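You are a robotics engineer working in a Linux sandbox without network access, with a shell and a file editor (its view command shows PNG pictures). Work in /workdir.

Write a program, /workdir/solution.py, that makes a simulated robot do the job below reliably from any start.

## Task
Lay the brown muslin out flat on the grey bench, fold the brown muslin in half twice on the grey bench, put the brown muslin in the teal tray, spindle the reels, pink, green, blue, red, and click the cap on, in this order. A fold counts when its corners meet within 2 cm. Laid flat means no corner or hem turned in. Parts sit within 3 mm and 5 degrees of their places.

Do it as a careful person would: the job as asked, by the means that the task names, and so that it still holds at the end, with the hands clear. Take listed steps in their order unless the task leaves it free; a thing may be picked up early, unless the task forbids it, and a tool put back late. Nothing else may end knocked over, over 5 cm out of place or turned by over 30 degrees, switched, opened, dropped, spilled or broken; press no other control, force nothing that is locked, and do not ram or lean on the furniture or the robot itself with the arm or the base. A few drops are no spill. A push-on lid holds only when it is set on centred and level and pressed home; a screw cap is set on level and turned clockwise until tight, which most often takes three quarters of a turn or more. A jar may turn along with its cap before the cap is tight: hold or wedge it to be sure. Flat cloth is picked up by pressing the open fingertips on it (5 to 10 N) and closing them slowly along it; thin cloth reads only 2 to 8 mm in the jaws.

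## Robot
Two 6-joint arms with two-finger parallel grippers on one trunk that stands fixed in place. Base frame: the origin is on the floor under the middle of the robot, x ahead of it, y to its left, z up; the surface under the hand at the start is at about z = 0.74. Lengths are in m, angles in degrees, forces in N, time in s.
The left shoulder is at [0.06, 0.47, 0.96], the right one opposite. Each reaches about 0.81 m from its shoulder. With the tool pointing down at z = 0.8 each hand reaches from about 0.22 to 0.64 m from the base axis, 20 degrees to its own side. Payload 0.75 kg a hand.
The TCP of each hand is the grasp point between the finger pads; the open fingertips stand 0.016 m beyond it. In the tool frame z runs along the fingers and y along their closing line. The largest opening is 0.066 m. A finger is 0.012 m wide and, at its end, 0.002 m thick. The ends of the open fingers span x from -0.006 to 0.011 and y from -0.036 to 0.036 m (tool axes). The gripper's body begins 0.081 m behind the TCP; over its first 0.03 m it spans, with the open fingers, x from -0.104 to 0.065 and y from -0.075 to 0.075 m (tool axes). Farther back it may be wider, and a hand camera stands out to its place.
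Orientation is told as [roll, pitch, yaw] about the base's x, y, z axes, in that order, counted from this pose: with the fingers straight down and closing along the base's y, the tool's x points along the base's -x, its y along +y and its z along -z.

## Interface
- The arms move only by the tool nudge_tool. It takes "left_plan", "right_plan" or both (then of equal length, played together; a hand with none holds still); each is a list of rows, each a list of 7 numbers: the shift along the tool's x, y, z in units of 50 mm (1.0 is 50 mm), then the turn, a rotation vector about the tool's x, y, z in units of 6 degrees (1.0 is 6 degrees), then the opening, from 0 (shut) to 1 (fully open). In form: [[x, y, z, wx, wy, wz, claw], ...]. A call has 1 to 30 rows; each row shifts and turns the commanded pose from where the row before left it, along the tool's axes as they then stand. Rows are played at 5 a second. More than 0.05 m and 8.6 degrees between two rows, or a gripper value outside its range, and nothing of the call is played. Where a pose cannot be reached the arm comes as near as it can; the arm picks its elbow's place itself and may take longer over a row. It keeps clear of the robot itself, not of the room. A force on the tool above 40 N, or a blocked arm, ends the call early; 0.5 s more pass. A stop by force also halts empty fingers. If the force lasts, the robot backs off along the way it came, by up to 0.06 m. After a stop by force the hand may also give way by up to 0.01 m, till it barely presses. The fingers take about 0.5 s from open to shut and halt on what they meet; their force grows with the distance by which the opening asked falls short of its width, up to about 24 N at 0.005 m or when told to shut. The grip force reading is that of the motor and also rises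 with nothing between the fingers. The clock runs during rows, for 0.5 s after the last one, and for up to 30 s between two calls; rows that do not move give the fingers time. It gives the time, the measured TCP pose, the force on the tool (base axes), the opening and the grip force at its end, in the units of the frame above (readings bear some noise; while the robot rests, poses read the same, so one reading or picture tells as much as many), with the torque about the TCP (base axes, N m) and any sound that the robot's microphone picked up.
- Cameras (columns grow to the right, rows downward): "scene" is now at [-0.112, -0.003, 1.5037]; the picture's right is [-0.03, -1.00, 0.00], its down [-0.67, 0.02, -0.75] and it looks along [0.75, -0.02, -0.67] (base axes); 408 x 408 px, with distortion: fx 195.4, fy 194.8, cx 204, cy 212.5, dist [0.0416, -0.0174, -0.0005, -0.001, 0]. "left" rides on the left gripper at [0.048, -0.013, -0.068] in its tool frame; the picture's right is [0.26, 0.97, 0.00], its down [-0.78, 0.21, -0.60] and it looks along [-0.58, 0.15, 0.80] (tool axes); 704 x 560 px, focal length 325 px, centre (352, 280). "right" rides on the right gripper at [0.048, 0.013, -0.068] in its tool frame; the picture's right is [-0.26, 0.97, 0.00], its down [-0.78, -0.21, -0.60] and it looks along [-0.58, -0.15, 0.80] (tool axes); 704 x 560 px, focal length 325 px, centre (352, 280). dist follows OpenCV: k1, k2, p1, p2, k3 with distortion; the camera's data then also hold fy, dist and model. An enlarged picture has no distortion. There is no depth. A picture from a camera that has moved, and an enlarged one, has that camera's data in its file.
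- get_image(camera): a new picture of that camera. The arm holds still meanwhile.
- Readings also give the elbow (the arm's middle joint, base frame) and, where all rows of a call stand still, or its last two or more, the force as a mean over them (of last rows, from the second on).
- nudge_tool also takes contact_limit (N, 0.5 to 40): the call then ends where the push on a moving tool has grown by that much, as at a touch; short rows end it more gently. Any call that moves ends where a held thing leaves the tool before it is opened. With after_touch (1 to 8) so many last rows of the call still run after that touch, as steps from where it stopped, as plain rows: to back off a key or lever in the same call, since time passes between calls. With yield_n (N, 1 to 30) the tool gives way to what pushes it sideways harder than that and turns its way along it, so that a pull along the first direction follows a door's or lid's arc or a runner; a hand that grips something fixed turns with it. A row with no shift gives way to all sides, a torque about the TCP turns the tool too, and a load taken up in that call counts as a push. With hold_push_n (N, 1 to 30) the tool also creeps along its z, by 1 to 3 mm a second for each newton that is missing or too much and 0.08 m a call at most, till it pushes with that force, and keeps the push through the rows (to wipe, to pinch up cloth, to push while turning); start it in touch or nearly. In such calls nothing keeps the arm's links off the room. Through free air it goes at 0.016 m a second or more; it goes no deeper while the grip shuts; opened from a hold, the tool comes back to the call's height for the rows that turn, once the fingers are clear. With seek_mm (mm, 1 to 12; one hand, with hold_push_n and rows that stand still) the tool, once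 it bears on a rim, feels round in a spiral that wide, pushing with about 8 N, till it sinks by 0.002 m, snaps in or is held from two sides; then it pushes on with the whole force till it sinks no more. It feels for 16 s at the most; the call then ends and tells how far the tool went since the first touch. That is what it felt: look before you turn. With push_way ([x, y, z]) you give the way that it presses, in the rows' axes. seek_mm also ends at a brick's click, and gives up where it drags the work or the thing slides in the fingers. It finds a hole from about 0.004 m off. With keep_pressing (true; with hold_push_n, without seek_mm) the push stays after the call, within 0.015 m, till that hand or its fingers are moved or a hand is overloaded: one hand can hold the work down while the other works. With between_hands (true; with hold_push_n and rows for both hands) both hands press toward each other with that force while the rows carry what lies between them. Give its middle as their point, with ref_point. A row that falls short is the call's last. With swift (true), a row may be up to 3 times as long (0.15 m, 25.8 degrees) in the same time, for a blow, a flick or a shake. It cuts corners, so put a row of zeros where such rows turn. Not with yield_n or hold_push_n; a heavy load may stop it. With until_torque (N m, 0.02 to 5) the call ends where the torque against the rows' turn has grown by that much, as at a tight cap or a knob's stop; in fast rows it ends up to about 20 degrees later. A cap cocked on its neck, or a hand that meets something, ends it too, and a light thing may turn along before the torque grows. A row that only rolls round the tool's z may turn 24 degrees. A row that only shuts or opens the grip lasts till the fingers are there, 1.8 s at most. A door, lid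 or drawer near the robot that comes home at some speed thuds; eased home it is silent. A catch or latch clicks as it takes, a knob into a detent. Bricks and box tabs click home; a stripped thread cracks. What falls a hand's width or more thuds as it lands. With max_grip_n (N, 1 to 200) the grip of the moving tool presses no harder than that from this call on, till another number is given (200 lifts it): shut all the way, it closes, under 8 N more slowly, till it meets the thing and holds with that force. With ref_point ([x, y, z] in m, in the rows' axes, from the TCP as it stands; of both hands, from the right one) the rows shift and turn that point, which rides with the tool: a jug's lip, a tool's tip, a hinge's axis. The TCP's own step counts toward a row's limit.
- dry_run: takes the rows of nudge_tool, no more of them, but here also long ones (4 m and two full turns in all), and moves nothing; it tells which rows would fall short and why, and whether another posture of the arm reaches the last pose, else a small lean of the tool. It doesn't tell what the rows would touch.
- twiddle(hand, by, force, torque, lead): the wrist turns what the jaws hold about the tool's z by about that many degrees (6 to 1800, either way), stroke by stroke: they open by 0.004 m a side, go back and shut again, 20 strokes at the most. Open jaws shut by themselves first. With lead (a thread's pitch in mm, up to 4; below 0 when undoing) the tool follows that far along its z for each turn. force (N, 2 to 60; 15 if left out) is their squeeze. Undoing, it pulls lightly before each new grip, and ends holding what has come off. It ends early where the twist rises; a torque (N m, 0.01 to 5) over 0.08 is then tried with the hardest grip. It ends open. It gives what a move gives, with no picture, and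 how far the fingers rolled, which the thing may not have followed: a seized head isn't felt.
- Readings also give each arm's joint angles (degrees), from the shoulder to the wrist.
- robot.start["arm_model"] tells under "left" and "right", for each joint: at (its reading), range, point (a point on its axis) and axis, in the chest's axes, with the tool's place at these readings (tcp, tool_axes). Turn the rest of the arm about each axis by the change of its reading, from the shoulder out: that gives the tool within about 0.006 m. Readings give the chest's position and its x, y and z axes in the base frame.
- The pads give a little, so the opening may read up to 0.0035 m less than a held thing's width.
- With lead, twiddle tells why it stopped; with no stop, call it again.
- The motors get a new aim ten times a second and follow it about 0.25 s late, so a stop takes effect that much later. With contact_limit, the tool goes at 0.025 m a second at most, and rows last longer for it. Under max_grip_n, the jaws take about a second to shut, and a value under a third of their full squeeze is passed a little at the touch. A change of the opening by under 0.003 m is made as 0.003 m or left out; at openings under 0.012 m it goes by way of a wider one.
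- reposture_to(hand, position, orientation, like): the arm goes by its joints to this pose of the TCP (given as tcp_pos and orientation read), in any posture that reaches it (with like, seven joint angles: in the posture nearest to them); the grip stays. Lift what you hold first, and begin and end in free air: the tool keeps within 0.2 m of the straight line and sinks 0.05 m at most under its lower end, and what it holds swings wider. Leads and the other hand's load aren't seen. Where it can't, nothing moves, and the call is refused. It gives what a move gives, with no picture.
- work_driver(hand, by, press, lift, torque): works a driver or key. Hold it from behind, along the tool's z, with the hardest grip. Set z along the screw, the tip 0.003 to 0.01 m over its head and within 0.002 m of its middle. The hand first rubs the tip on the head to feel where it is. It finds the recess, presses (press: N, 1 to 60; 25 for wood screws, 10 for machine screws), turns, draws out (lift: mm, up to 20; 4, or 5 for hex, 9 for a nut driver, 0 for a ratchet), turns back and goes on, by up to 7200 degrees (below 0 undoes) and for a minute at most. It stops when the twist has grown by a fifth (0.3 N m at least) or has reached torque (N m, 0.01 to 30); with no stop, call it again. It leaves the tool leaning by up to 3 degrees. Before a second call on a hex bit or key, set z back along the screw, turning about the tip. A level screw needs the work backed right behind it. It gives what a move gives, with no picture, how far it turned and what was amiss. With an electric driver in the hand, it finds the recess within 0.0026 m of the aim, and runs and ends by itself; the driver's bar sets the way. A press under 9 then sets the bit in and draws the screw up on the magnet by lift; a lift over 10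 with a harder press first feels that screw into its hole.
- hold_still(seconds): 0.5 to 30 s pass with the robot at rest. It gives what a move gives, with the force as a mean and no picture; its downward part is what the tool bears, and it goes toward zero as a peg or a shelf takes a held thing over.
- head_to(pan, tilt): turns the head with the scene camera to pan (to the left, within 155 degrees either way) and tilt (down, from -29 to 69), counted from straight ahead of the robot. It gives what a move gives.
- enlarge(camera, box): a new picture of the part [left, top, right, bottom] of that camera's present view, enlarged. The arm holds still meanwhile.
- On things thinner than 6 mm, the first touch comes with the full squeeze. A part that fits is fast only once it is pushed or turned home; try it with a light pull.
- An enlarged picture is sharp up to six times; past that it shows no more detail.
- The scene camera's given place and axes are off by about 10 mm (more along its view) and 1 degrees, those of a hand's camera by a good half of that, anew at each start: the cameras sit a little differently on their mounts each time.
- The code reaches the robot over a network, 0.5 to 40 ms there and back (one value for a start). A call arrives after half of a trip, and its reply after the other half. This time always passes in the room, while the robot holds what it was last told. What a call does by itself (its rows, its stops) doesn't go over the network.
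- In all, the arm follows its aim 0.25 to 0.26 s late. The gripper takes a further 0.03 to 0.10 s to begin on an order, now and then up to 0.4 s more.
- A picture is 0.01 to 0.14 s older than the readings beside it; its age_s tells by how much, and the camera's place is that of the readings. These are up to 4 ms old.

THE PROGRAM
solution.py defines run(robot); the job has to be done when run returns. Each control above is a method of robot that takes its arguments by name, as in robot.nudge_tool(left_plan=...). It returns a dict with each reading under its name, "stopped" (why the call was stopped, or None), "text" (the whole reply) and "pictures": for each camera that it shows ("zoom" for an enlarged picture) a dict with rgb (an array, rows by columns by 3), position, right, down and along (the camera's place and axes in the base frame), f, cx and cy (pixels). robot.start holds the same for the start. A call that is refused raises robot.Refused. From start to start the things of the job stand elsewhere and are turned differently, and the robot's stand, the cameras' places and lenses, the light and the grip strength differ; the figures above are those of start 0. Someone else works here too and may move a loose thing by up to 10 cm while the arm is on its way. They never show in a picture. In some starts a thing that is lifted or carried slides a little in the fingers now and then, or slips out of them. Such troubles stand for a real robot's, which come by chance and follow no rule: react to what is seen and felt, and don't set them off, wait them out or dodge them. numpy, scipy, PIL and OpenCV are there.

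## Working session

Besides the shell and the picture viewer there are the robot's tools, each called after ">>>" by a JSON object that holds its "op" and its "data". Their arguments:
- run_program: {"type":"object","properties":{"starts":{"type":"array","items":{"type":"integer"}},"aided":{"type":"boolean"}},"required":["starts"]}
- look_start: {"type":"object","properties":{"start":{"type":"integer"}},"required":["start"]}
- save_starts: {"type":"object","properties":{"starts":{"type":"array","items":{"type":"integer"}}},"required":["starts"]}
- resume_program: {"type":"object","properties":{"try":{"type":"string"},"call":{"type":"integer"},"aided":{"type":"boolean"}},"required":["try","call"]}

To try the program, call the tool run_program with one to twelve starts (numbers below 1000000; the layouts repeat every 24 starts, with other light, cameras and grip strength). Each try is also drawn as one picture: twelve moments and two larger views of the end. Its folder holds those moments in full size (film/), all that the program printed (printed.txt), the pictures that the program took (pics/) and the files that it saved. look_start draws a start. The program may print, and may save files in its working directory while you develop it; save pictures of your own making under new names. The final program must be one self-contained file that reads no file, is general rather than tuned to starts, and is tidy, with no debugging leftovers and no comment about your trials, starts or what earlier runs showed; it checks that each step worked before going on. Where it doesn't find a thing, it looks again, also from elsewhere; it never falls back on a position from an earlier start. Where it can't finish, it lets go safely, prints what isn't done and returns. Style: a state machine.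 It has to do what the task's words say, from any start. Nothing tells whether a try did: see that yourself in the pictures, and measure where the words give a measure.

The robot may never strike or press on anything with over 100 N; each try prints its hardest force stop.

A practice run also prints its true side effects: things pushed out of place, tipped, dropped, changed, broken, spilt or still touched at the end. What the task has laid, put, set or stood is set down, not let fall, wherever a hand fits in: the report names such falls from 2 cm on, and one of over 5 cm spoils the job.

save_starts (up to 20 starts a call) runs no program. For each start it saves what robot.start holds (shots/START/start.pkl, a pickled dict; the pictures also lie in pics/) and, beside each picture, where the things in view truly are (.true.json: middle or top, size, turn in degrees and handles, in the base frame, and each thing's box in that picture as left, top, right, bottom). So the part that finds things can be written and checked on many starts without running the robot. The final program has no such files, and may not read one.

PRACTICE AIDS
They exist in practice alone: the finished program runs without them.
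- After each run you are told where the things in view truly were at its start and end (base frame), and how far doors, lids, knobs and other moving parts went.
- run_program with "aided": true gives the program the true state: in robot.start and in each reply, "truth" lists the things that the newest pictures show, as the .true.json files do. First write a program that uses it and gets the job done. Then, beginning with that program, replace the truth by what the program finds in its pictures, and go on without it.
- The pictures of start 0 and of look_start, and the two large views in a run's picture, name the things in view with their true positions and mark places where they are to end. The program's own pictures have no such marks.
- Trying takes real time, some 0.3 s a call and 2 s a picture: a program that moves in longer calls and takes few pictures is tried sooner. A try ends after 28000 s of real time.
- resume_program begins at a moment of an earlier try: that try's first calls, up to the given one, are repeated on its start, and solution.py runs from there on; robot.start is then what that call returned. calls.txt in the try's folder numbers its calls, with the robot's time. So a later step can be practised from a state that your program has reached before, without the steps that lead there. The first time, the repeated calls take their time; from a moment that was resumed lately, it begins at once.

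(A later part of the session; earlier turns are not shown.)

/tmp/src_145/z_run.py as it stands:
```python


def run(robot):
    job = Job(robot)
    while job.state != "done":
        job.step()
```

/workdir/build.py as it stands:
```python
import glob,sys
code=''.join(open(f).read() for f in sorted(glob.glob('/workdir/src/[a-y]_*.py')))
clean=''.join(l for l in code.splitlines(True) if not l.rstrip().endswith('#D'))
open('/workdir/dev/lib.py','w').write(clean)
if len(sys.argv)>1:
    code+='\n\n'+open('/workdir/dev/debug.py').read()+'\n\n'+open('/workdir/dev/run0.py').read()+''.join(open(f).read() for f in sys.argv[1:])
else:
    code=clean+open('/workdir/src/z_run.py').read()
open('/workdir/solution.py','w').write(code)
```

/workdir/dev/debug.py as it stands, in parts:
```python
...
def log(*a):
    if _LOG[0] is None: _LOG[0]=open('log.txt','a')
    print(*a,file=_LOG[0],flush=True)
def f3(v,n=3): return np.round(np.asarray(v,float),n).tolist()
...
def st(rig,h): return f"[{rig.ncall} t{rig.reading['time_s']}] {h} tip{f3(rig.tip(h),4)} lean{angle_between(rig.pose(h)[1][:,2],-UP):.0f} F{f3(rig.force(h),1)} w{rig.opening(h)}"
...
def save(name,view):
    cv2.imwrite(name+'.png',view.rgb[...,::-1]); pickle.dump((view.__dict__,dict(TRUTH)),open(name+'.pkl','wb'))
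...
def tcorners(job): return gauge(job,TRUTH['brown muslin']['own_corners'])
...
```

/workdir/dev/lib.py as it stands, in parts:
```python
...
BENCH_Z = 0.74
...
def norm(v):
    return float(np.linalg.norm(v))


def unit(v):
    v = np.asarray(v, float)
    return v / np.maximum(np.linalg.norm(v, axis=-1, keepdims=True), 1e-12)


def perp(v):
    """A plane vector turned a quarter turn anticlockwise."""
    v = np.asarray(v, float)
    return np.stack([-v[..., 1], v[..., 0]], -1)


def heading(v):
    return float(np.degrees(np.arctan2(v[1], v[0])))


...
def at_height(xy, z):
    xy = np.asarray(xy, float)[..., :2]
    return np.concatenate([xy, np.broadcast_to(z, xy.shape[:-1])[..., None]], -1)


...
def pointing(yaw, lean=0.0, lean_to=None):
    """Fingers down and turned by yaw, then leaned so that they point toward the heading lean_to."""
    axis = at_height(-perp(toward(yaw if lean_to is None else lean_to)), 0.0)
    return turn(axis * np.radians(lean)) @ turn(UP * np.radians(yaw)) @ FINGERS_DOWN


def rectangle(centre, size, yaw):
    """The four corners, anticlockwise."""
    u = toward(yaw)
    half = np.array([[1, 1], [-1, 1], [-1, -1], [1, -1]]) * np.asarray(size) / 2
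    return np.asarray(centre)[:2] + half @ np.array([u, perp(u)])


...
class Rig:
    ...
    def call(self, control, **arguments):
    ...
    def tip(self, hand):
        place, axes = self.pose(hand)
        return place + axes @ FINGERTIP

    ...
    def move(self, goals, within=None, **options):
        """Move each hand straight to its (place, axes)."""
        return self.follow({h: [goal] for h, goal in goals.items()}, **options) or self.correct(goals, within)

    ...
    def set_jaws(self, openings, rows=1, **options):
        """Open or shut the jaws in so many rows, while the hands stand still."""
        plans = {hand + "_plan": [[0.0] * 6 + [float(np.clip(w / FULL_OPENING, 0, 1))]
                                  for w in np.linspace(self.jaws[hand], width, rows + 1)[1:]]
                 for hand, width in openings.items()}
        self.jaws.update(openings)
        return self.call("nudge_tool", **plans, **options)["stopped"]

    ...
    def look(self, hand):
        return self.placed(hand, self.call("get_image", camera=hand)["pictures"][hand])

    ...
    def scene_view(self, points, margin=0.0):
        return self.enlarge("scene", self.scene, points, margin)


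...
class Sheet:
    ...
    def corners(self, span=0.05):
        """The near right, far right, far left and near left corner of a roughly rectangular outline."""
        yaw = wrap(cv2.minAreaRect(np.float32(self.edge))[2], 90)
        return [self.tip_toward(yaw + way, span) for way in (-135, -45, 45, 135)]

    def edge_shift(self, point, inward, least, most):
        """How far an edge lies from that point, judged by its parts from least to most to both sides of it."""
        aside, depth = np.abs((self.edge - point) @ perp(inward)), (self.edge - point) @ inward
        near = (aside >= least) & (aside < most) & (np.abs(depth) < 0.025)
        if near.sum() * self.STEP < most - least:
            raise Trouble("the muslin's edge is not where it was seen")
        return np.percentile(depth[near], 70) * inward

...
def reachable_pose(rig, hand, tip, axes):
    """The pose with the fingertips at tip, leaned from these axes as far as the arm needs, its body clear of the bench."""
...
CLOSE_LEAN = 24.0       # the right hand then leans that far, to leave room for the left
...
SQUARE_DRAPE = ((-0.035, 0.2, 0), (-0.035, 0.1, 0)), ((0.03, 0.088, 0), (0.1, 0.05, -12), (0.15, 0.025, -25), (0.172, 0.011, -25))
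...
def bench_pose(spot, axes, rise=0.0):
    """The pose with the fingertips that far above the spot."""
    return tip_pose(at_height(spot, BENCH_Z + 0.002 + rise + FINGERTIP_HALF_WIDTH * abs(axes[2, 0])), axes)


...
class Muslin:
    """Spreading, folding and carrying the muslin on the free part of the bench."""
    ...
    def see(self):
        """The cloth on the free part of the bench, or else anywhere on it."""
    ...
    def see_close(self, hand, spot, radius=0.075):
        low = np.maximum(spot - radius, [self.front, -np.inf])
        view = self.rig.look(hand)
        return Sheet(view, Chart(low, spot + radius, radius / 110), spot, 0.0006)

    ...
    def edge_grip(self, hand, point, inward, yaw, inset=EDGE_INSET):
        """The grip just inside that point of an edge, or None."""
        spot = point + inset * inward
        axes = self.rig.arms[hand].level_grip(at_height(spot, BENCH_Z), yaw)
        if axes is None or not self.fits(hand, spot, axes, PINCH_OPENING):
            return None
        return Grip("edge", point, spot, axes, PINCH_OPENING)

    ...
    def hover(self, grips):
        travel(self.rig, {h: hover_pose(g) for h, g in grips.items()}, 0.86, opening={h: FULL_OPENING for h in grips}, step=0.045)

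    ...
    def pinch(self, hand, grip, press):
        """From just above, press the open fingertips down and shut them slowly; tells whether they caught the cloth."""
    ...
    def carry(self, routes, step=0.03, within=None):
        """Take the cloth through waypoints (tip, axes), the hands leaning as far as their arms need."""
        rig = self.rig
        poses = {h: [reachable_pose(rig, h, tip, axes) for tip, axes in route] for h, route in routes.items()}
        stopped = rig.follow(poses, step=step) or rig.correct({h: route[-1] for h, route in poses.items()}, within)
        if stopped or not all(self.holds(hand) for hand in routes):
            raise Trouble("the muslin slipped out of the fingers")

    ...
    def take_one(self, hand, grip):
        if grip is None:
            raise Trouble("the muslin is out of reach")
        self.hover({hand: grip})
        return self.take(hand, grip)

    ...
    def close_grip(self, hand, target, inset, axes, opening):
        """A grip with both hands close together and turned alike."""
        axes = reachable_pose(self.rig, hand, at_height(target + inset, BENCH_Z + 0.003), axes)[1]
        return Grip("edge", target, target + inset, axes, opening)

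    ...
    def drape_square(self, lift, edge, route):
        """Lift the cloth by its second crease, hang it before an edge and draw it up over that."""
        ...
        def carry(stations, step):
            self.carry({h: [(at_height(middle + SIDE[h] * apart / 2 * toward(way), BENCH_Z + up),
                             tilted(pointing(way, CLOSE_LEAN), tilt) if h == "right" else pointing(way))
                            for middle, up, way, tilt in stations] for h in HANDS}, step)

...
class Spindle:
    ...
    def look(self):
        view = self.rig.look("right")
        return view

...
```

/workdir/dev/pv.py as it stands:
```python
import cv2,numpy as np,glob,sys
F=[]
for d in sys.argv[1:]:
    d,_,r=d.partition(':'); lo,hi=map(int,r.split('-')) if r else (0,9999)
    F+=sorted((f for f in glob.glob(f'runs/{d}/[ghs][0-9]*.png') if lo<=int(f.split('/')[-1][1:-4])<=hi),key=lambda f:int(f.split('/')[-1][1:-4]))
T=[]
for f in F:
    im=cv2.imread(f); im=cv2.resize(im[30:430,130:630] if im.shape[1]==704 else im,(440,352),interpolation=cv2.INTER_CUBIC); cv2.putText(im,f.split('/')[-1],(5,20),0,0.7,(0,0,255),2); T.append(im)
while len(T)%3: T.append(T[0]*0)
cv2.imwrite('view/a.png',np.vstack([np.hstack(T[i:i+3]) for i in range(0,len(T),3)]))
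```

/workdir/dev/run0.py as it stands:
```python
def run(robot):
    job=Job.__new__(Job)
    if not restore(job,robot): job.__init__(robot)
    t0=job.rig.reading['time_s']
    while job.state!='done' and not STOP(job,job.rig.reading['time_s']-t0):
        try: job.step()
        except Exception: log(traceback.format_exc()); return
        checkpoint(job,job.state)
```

>>> {"op": "resume_program", "data": {"try": "147_start12", "call": 378, "aided": true}}

```text
start 12: the program ran to its end; ended at 627 s after 39 calls; force stops 0; side effects: ck tray was pushed out of place; picture: runs/148_start12/film.png
truly, at the start (base frame, m): brown muslin middle [0.494, 0.033, 0.765], its own corners [[0.455, 0.028, 0.743], [0.511, -0.055, 0.751], [0.499, 0.109, 0.772], [0.479, 0.162, 0.741]], 17% lying open; grey bench top [0.63, 0.085, 0.74], turned -90.0 degrees; tray top [0.469, 0.299, 0.745], turned -88.0 degrees; pink lace reel middle [0.295, -0.105, 0.756], turned 167.0 degrees; green lace reel middle [0.37, -0.334, 0.756], turned 179.0 degrees; blue lace reel middle [0.344, -0.193, 0.76], turned -66.0 degrees; red lace reel middle [0.32, -0.268, 0.76], turned -90.0 degrees; wooden end cap middle [0.37, -0.09, 0.749], turned -159.0 degrees; small project board middle [0.42, -0.22, 0.744], turned -90.0 degrees; reel spindle middle [0.51, -0.195, 0.805], turned -90.0 degrees; teal tray middle [0.469, 0.299, 0.755], turned -88.0 degrees
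truly, at the end (base frame, m): brown muslin middle [0.341, 0.643, 0.755], its own corners [[0.247, 0.627, 0.795], [0.274, 0.552, 0.746], [0.272, 0.548, 0.748], [0.222, 0.681, 0.752]], 28% lying open; grey bench top [0.63, 0.085, 0.74], turned -90.0 degrees; tray top [0.367, 0.623, 0.745], turned -90.0 degrees; pink lace reel middle [0.295, -0.105, 0.756], turned 167.0 degrees; green lace reel middle [0.37, -0.334, 0.756], turned 179.0 degrees; blue lace reel middle [0.344, -0.193, 0.76], turned -66.0 degrees; red lace reel middle [0.32, -0.268, 0.76], turned -90.0 degrees; teal tray middle [0.367, 0.623, 0.755], turned -90.0 degrees; small project board middle [0.42, -0.22, 0.744], turned -90.0 degrees; reel spindle middle [0.51, -0.195, 0.805], turned -90.0 degrees; yellow t-shirt middle [0.593, 0.6, 0.772], its own corners (two of the hem, then the upper outer ends) [[0.514, 0.595, 0.741], [0.586, 0.603, 0.741], [0.642, 0.501, 0.741], [0.538, 0.676, 0.741]], the middle of its top edge [0.677, 0.577, 0.745], 20% lying open
```

```bash
cd /workdir; cut -c1-200 runs/148_start12/log.txt; python dev/pv.py 148_start12
```

```text
restore /workdir/runs/147_start12/ck_0378_gripped2.pkl 0.001
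   lifted [12.0, -16.0, -19.0] [25.0, -9.0, -17.0] [7.0, -7.0, -18.0] low [0.335, 0.111] [0.335, 0.111] [0.335, 0.111] top 0.95
  lifted w 0.0019 0.009 [0.144, 0.002, 0.001]
   laid [50.0, 140.0, -1.0] [-19.0, 36.0, 5.0] [30.0, 146.0, -2.0] low [0.254, -0.074] [0.254, -0.074] [0.254, -0.074] top 0.782
== checkpoint 388 fetch_tray 595.0
s389 share 0.3 (0.263,-0.075 a113 c3.5 b0.0) (0.416,-0.052 a95 c0.7 b0.0) (0.404,0.103 a134 c3.0 b0.0) (0.241,0.148 a129 c2.9 b0.0)
     true [[0.304, 0.066, 0.741], [0.235, -0.038, 0.747], [0.254, -0.074, 0.742], [0.284, 0.072, 0.74]] open 0.3 top 0.782
   folded 2 [-22.0, -21.0, -6.0, 48.0] 1.19
[-0.108, -0.136, -0.985] [0.62, 0.785]
  pressed edge [0.395, 0.105] yaw -38 [396 t603.4] left tip[0.3958, 0.1063, 0.7466] lean10 F[4.1, -3.7, 8.1] w0.0394
  shut [398 t606.9] left tip[0.3941, 0.109, 0.756] lean10 F[1.6, -1.0, -3.5] w0.0018
>> pinched [44.0, 141.0, -1.0] [-21.0, 35.0, 5.0] [24.0, 144.0, -2.0] [0.26, -0.072, 0.742] top 0.782 open 0.3 tray [0.366, 0.622, 0.755]
>> lifted [-8.0, 122.0, 9.0] [10.0, 23.0, -1.0] [-43.0, 149.0, 17.0] [0.285, -0.064, 0.812] top 1.038 open 0.15 tray [0.366, 0.622, 0.755]
>> hung [-17.0, 93.0, 20.0] [6.0, 8.0, 1.0] [-31.0, 35.0, 8.0] [0.196, 0.443, 0.709] top 0.943 open 0.11 tray [0.366, 0.622, 0.755]
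>> half [-2.0, 62.0, -16.0] [3.0, -1.0, 2.0] [5.0, 150.0, -36.0] [0.207, 0.503, 0.716] top 0.837 open 0.2 tray [0.366, 0.622, 0.755]
>> down [-33.0, 78.0, 46.0] [1.0, 4.0, -2.0] [-51.0, 134.0, 4.0] [0.272, 0.547, 0.748] top 0.794 open 0.28 tray [0.366, 0.622, 0.755]
>> laid [-25.0, 79.0, 47.0] [2.0, 4.0, -2.0] [-50.0, 133.0, 4.0] [0.271, 0.547, 0.748] top 0.795 open 0.28 tray [0.366, 0.622, 0.755]
s417 share 0.28 (0.269,0.549 a88 c1.3 b2.6) (0.417,0.546 a102 c1.6 b0.0) (0.449,0.720 a98 c1.6 b6.3) (0.242,0.744 a90 c0.5 b0.0)
     true [[0.246, 0.626, 0.795], [0.273, 0.551, 0.746], [0.271, 0.547, 0.748], [0.221, 0.68, 0.752]] open 0.28 top 0.795
   folded 2 [-28.0, 1.0, 32.0, 20.0] 1.12
== checkpoint 417 check_tray 626.5
```

View /workdir/view/a.png

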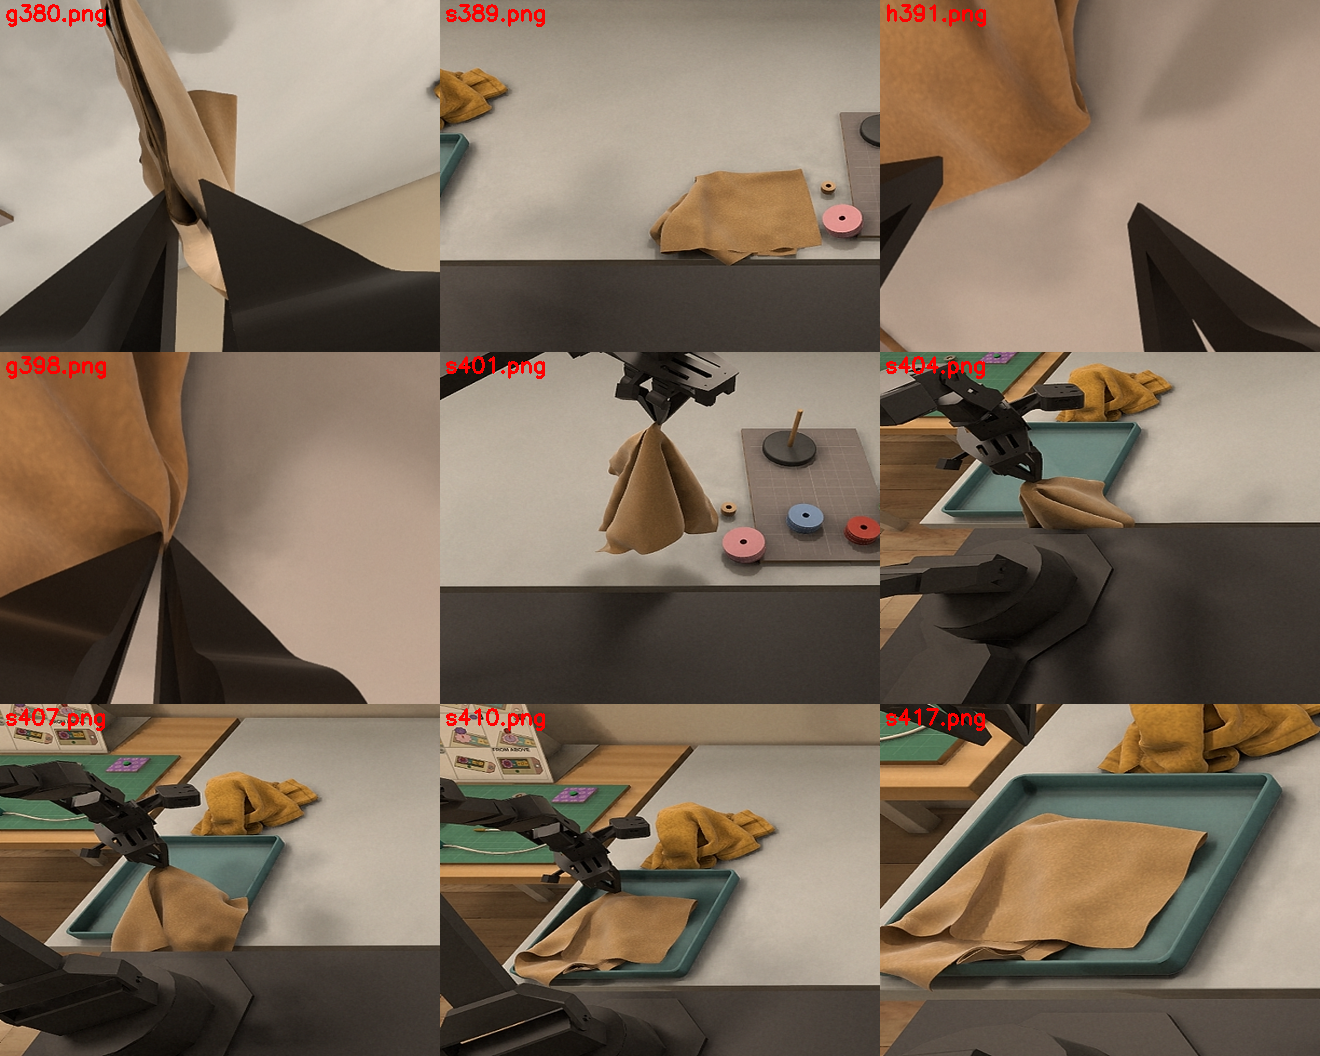

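```bash
cd /workdir; cat > dev/t50.py <<'E'
def STOP(job,t): return job.state!='fold_twice' or t>5
def _pop():
    L=open('/workdir/dev/queue.txt').read().splitlines(); open('/workdir/dev/queue.txt','w').write('\n'.join(L[1:])); return eval('dict('+L[0]+')')
def pk(rig,tag):
    save(f'g{rig.ncall:03d}', rig.look("right")); rig.call('get_image',camera='scene'); c=tcorners(rig); t=rig.tip('right')
    log('>>',tag,[round(1000*norm((p-t)[:2])) for p in c],f3((c[:,1]-t[1])*1000,0),'w',rig.opening('left'),st(rig,'right'))
def f2(self,sheet):
    V=_pop(); log(V); rig=self.rig; self.square_middle=min(self.right+0.088,0.03)
    near_right, far_right, far_left, near_left = (tip.corner for tip in sheet.corners())
    crease, hems = (far_left + far_right) / 2, (near_left + near_right) / 2
    along = unit(crease - hems)
    left = self.take_one("left", self.edge_grip("left", crease, -along, heading(along), 0.009))
    self.carry({"left": [(at_height(left.spot, BENCH_Z + 0.008), left.axes)]})
    near_right, _, _, near_left = (tip.corner for tip in self.see().corners())
    hems += perp(along) * (perp(along) @ ((near_left + near_right) / 2 - hems))
    right = self.close_grip("right", hems, V.get('inset',0.015) * along, pointing(heading(along), CLOSE_LEAN), V['w0'])
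    self.hover({"right": right})
    spot = right.spot + self.see_close("right", right.spot).edge_shift(hems, along, 0.02, 0.05)
    if V.get('hybrid'):
        self.pinch('right',right._replace(spot=spot),4.0); pk(rig,'top')
    else:
        for rise, step in ((0.018, 0.015), (0.008, 0.005)):
            rig.move({"right": bench_pose(spot, right.axes, rise)}, within=0.002, opening={"right": right.opening}, step=step)
        save(f's{rig.ncall:03d}',rig.scene_view(at_height(rectangle(hems+(0.08,0),(0.3,0.45),0),BENCH_Z)))
    for pull, opening, rise, lrise in V['steps']:
        axes = reachable_pose(rig, "right", at_height(spot + 0.85 * pull * along, BENCH_Z + 0.003), right.axes)[1]
        rig.move({"left": bench_pose(left.spot + pull * along, left.axes, lrise),
                  "right": bench_pose(spot + 0.85 * pull * along, axes, rise)}, step=0.01, opening={"right": opening})
        pk(rig,'step')
    rig.set_jaws({"right": 0.0}); pk(rig,'shut')
    self.drape_square(((0.0, 0.11), (0.0, 0.2)), np.array([self.front, self.square_middle]), SQUARE_DRAPE)
Muslin.fold_twice=f2
E
cat > dev/queue.txt <<'E'
hybrid=1,w0=0.028,inset=0.02,steps=((0.02,0,0.02,0.02),(0.02,0.022,0.02,0.02),(0.02,0.022,0.004,0.008))
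w0=0.042,steps=((0.03,0.042,0.008,0.006),(0.03,0.03,0.003,0.006))
E
python build.py dev/t50.py
```

```text
(no output)
```

>>> {"op": "resume_program", "data": {"try": "146_start12", "call": 341, "aided": true}}

```text
start 12: the program ran to its end; ended at 600 s after 47 calls; force stops 0; side effects: ck tray was pushed out of place; picture: runs/149_start12/film.png
truly, at the start (base frame, m): brown muslin middle [0.494, 0.033, 0.765], its own corners [[0.455, 0.028, 0.743], [0.511, -0.055, 0.751], [0.499, 0.109, 0.772], [0.479, 0.162, 0.741]], 17% lying open; grey bench top [0.63, 0.085, 0.74], turned -90.0 degrees; tray top [0.469, 0.299, 0.745], turned -88.0 degrees; pink lace reel middle [0.295, -0.105, 0.756], turned 167.0 degrees; green lace reel middle [0.37, -0.334, 0.756], turned 179.0 degrees; blue lace reel middle [0.344, -0.193, 0.76], turned -66.0 degrees; red lace reel middle [0.32, -0.268, 0.76], turned -90.0 degrees; wooden end cap middle [0.37, -0.09, 0.749], turned -159.0 degrees; small project board middle [0.42, -0.22, 0.744], turned -90.0 degrees; reel spindle middle [0.51, -0.195, 0.805], turned -90.0 degrees; teal tray middle [0.469, 0.299, 0.755], turned -88.0 degrees
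truly, at the end (base frame, m): brown muslin middle [0.305, 0.067, 0.746], its own corners [[0.216, 0.057, 0.721], [0.249, -0.048, 0.745], [0.268, -0.082, 0.743], [0.189, 0.161, 0.708]], 33% lying open; grey bench top [0.63, 0.085, 0.74], turned -90.0 degrees; tray top [0.367, 0.623, 0.745], turned -90.0 degrees; pink lace reel middle [0.295, -0.105, 0.756], turned 167.0 degrees; green lace reel middle [0.37, -0.334, 0.756], turned 179.0 degrees; blue lace reel middle [0.344, -0.193, 0.76], turned -66.0 degrees; red lace reel middle [0.32, -0.268, 0.76], turned -90.0 degrees; wooden end cap middle [0.37, -0.09, 0.749], turned -159.0 degrees; teal tray middle [0.367, 0.623, 0.755], turned -90.0 degrees; small project board middle [0.42, -0.22, 0.744], turned -90.0 degrees; reel spindle middle [0.51, -0.195, 0.805], turned -90.0 degrees; yellow t-shirt middle [0.593, 0.6, 0.772], its own corners (two of the hem, then the upper outer ends) [[0.514, 0.595, 0.741], [0.586, 0.603, 0.741], [0.642, 0.501, 0.741], [0.538, 0.676, 0.741]], the middle of its top edge [0.677, 0.577, 0.745], 20% lying open
```

>>> {"op": "resume_program", "data": {"try": "146_start12", "call": 341, "aided": true}}

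```text
start 12: the program ran to its end; ended at 587 s after 41 calls; force stops 0; side effects: ck tray was pushed out of place; picture: runs/150_start12/film.png
truly, at the start (base frame, m): brown muslin middle [0.494, 0.033, 0.765], its own corners [[0.455, 0.028, 0.743], [0.511, -0.055, 0.751], [0.499, 0.109, 0.772], [0.479, 0.162, 0.741]], 17% lying open; grey bench top [0.63, 0.085, 0.74], turned -90.0 degrees; tray top [0.469, 0.299, 0.745], turned -88.0 degrees; pink lace reel middle [0.295, -0.105, 0.756], turned 167.0 degrees; green lace reel middle [0.37, -0.334, 0.756], turned 179.0 degrees; blue lace reel middle [0.344, -0.193, 0.76], turned -66.0 degrees; red lace reel middle [0.32, -0.268, 0.76], turned -90.0 degrees; wooden end cap middle [0.37, -0.09, 0.749], turned -159.0 degrees; small project board middle [0.42, -0.22, 0.744], turned -90.0 degrees; reel spindle middle [0.51, -0.195, 0.805], turned -90.0 degrees; teal tray middle [0.469, 0.299, 0.755], turned -88.0 degrees
truly, at the end (base frame, m): brown muslin middle [0.412, 0.084, 0.762], its own corners [[0.406, 0.045, 0.741], [0.412, 0.049, 0.742], [0.436, 0.153, 0.743], [0.428, 0.15, 0.741]], 13% lying open; grey bench top [0.63, 0.085, 0.74], turned -90.0 degrees; tray top [0.367, 0.623, 0.745], turned -90.0 degrees; pink lace reel middle [0.295, -0.105, 0.756], turned 167.0 degrees; green lace reel middle [0.37, -0.334, 0.756], turned 179.0 degrees; blue lace reel middle [0.344, -0.193, 0.76], turned -66.0 degrees; red lace reel middle [0.32, -0.268, 0.76], turned -90.0 degrees; wooden end cap middle [0.37, -0.09, 0.749], turned -159.0 degrees; teal tray middle [0.367, 0.623, 0.755], turned -90.0 degrees; small project board middle [0.42, -0.22, 0.744], turned -90.0 degrees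; reel spindle middle [0.51, -0.195, 0.805], turned -90.0 degrees; yellow t-shirt middle [0.593, 0.6, 0.772], its own corners (two of the hem, then the upper outer ends) [[0.514, 0.595, 0.741], [0.586, 0.603, 0.741], [0.642, 0.501, 0.741], [0.538, 0.676, 0.741]], the middle of its top edge [0.677, 0.577, 0.745], 20% lying open
```

```bash
cd /workdir; cat runs/149_start12/log.txt runs/150_start12/log.txt | grep -vE "true|^s3" | cut -c1-200 ; python dev/pv.py 149_start12:358-999 150_start12:358-999
```

```text
restore /workdir/runs/146_start12/ck_0341_fold_twice.pkl 0.0002
   folded 1 [-10.0, -3.0, 3.0, 1.0] 1.01
{'hybrid': 1, 'w0': 0.028, 'inset': 0.02, 'steps': ((0.02, 0, 0.02, 0.02), (0.02, 0.022, 0.02, 0.02), (0.02, 0.022, 0.004, 0.008))}
  pressed edge [0.444, 0.106] yaw 1 [349 t551.2] left tip[0.4423, 0.1077, 0.7447] lean0 F[-2.8, 1.3, 8.9] w0.0419
  shut [351 t556.2] left tip[0.4424, 0.1075, 0.7624] lean0 F[0.2, 0.1, -2.9] w0.0018
   HANDS 0.017
  pressed edge [0.306, 0.105] yaw 1 [361 t566.1] right tip[0.3059, 0.1049, 0.7473] lean25 F[2.6, 3.8, 9.5] w0.027
   HANDS 0.02
  shut [363 t574.1] right tip[0.305, 0.1036, 0.7659] lean25 F[2.5, 8.0, -2.3] w0.0022
>> top [165, 160, 145, 170] [-165.0, -160.0, 142.0, 169.0] w 0.0018 [366 t574.1] right tip[0.305, 0.1036, 0.7659] lean25 F[2.5, 8.0, -2.3] w0.0022
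>> step [156, 151, 138, 163] [-155.0, -151.0, 132.0, 161.0] w 0.0018 [369 t575.4] right tip[0.3238, 0.1036, 0.7698] lean27 F[2.8, 9.4, -2.5] w0.0022
>> step [160, 154, 134, 159] [-158.0, -153.0, 128.0, 157.0] w 0.0018 [372 t576.8] right tip[0.3248, 0.1073, 0.773] lean28 F[-1.2, -2.4, 0.3] w0.0222
>> step [159, 154, 135, 159] [-158.0, -153.0, 129.0, 157.0] w 0.0018 [375 t578.2] right tip[0.3241, 0.107, 0.7505] lean27 F[-1.0, -6.5, 1.3] w0.0222
>> shut [159, 146, 135, 158] [-158.0, -145.0, 129.0, 156.0] w 0.0018 [378 t579.6] right tip[0.3245, 0.1075, 0.7506] lean27 F[-0.6, -2.0, 0.7] w0.0019
   lifted [96.0, -33.0, -56.0] [52.0, 20.0, -28.0] [165.0, 55.0, -75.0] low [0.275, 0.102] [0.275, 0.102] [0.275, 0.102] top 0.959
  lifted w 0.0018 0.0019 [0.137, -0.0, -0.005]
   laid [-52.0, 139.0, -22.0] [-19.0, 34.0, 2.0] [-79.0, 243.0, -35.0] low [0.266, -0.083] [0.266, -0.083] [0.266, -0.083] top 0.77
== checkpoint 388 fetch_tray 600.2
restore /workdir/runs/146_start12/ck_0341_fold_twice.pkl 0.0002
   folded 1 [-10.0, -3.0, 3.0, 1.0] 1.01
{'w0': 0.042, 'steps': ((0.03, 0.042, 0.008, 0.006), (0.03, 0.03, 0.003, 0.006))}
  pressed edge [0.444, 0.106] yaw 1 [351 t552.9] left tip[0.4455, 0.1076, 0.7445] lean0 F[1.6, -1.3, 9.5] w0.0419
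  shut [353 t557.5] left tip[0.4445, 0.107, 0.7654] lean0 F[0.2, 0.3, -2.4] w0.0018
>> step [170, 173, 168, 174] [-170.0, -172.0, 168.0, 174.0] w 0.0018 [369 t570.2] right tip[0.3288, 0.1014, 0.7501] lean27 F[0.7, 4.6, -1.9] w0.0416
>> step [173, 175, 165, 171] [-173.0, -175.0, 165.0, 171.0] w 0.0018 [372 t571.0] right tip[0.3299, 0.1038, 0.7489] lean28 F[0.9, 4.0, 2.2] w0.0296
>> shut [171, 172, 166, 171] [-171.0, -172.0, 166.0, 171.0] w 0.0018 [375 t572.4] right tip[0.3298, 0.1039, 0.7488] lean28 F[-0.3, 0.8, 0.7] w0.0
TROUBLE fold_twice the muslin slipped out of the fingers
   HANDS 0.01
   HANDS 0.007
== checkpoint 382 spread 587.0
```

View /workdir/view/a.png

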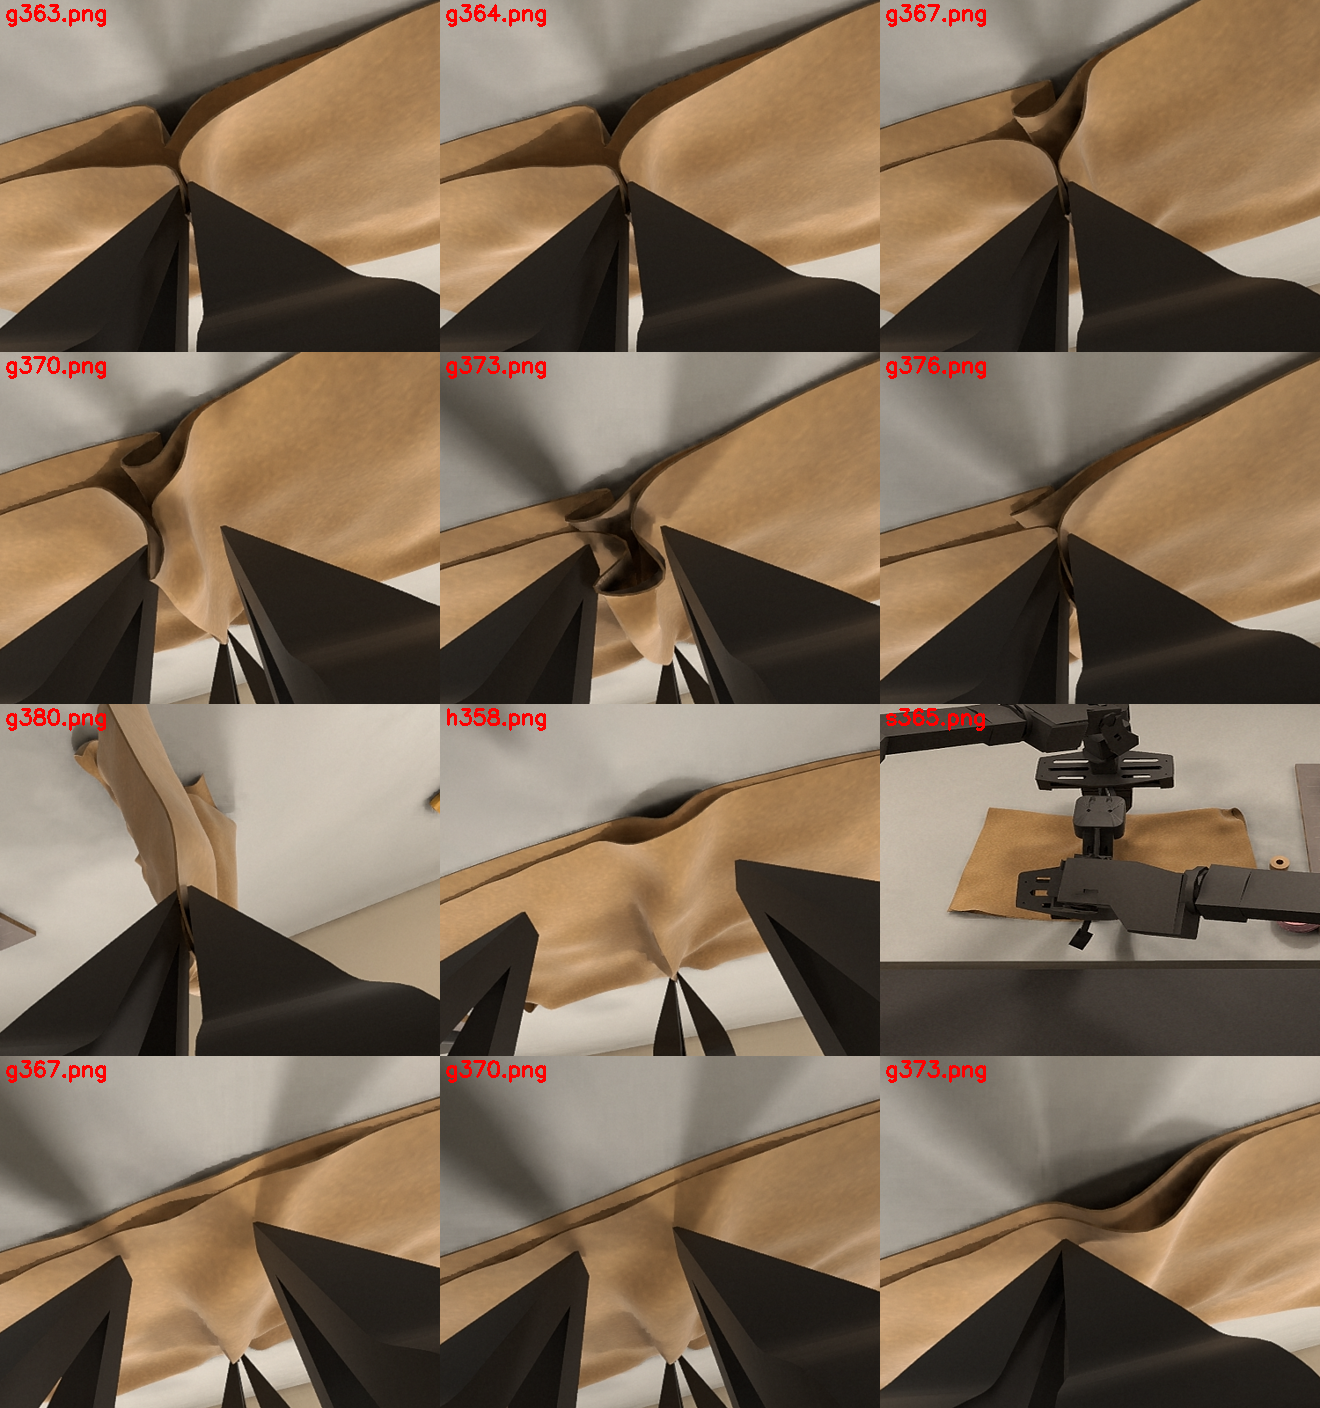

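```bash
cd /workdir; cat > /tmp/an.py <<'E'
import re,ast,numpy as np,cv2,glob
T=[]
for d in sorted(glob.glob('runs/145_start*'))+['runs/146_start12','runs/147_start12','runs/149_start12','runs/150_start12','runs/138_start12','runs/139_start12']:
    L=open(d+'/log.txt').read().splitlines()
    for i,l in enumerate(L):
        if 'folded 1' in l:
            tc=np.array(ast.literal_eval(re.search(r'true (\[\[.*\]\])',L[i-1]).group(1)))
            cs=np.array([[float(a),float(b)] for a,b in re.findall(r'\((-?[\d.]+),(-?[\d.]+)',L[i-2])])
            rest=L[i+1:i+14]
            p=[x for x in rest if 'pressed' in x]; s=[x for x in rest if 'shut' in x]
            if not p: continue
            tp=np.array(ast.literal_eval(re.search(r'tip(\[.*?\])',p[0]).group(1))); ts=np.array(ast.literal_eval(re.search(r'tip(\[.*?\])',s[0]).group(1)))
            pl=[x.split()[1] for x in rest if 'pleat' in x]
            n=int(re.search(r'\[(\d+) t',s[0]).group(1)); dt=float(re.search(r' t([\d.]+)',s[0]).group(1))-float(re.search(r' t([\d.]+)',p[0]).group(1))
            print(d[5:],'off',round((tp[1]-tc[:,1].mean())*1000,1),round((ts[1]-tc[:,1].mean())*1000,1),'vs seen crease',round((tp[1]-cs[1:3,1].mean())*1000,1),'inset',round((cs[1:3,0].mean()-tp[0])*1000),round((cs[1:3,0].mean()-ts[0])*1000),'z',ts[2],'dt',round(dt,1),p[0].split('lean')[1],s[0].split()[-1],pl)
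            im=cv2.resize(cv2.imread(f'{d}/g{n:03d}.png')[0:400,100:600],(375,300)); cv2.putText(im,d[5:]+' '+' '.join(pl),(5,20),0,0.6,(0,0,255),2); T.append(im)
while len(T)%4: T.append(T[0]*0)
cv2.imwrite('view/a.png',np.vstack([np.hstack(T[i:i+4]) for i in range(0,len(T),4)]))
E
python /tmp/an.py; grep -h "pressed" runs/11[6-9]_start12/log.txt runs/12*_start12/log.txt runs/13[0-7]_start12/log.txt | grep right | sed -E 's/.*(lean.*)/\1/' | tr '\n' ';' | cut -c1-1500
```

```text
145_start0 off -0.4 -0.5 vs seen crease 0.1 inset 19 17 z 0.7644 dt 7.2 0 F[-0.1, -0.5, 9.5] w0.0417 w0.0016 ['0.048']
145_start1 off 3.0 4.1 vs seen crease 1.0 inset 19 21 z 0.762 dt 4.6 0 F[0.8, -1.4, 12.9] w0.0419 w0.0023 ['0.051']
145_start1 off -0.6 0.9 vs seen crease 1.4 inset 20 22 z 0.762 dt 4.6 0 F[5.1, -5.1, 11.7] w0.0421 w0.0016 ['0.034', '0.052']
145_start12 off -1.7 -3.0 vs seen crease -1.5 inset 20 19 z 0.7598 dt 5.0 0 F[0.0, 0.5, 11.6] w0.0419 w0.0018 ['0.054']
145_start14 off 4.1 5.9 vs seen crease 0.1 inset 20 19 z 0.7649 dt 5.9 0 F[3.0, -3.7, 10.5] w0.0416 w0.0025 ['0.052']
145_start17 off -1.7 0.3 vs seen crease -1.0 inset 18 18 z 0.7643 dt 9.1 1 F[3.0, -3.5, 8.7] w0.0413 w0.0031 ['0.045', '0.065']
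145_start17 off 0.6 -0.1 vs seen crease -1.2 inset 20 20 z 0.7607 dt 8.7 0 F[2.3, -2.6, 10.4] w0.0421 w0.0031 ['0.053']
145_start2 off 0.1 -1.2 vs seen crease -0.2 inset 16 16 z 0.7618 dt 8.4 0 F[1.0, -0.4, 11.9] w0.0418 w0.0019 ['0.01', '0.027']
145_start5 off 3.2 1.6 vs seen crease 1.4 inset 17 19 z 0.7633 dt 8.6 0 F[1.1, -1.7, 7.8] w0.0416 w0.0076 ['0.037', '0.053']
145_start8 off -2.1 -3.2 vs seen crease -0.6 inset 19 19 z 0.7639 dt 4.9 0 F[0.2, -0.7, 10.9] w0.0418 w0.0019 ['0.037', '0.054']
145_start9 off -0.4 0.2 vs seen crease -0.7 inset 21 21 z 0.7611 dt 4.1 0 F[1.3, -2.7, 10.0] w0.0418 w0.0024 ['0.052']
146_start12 off 1.8 3.0 vs seen crease -0.4 inset 12 13 z 0.7645 dt 4.4 0 F[-0.9, -0.8, 8.6] w0.0416 w0.0018 ['0.009']
147_start12 off 1.0 1.1 vs seen crease -1.2 inset 10 12 z 0.7621 dt 3.6 1 F[2.4, -2.9, 11.4] w0.0418 w0.0019 ['0.009']
149_start12 off 3.4 3.2 vs seen crease 1.2 inset 13 13 z 0.7624 dt 5.0 0 F[-2.8, 1.3, 8.9] w0.0419 w0.0018 []
150_start12 off 3.3 2.7 vs seen crease 1.1 inset 10 11 z 0.7654 dt 4.6 0 F[1.6, -1.3, 9.5] w0.0419 w0.0018 []
138_start12 off -1.7 -1.9 vs seen crease -0.2 inset 12 14 z 0.7618 dt 8.8 0 F[-0.1, -0.9, 11.6] w0.0418 w0.0018 []
139_start12 off -2.2 -3.8 vs seen crease -0.7 inset 13 13 z 0.7631 dt 9.5 0 F[4.7, -4.5, 8.0] w0.0418 w0.0018 ['0.063']
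lean14 F[1.5, 2.0, 10.1] w0.0419;lean15 F[-0.1, -1.9, 0.1] w0.032;lean9 F[0.3, -0.7, 8.4] w0.0419;lean15 F[3.8, 4.8, 9.4] w0.0656;
```

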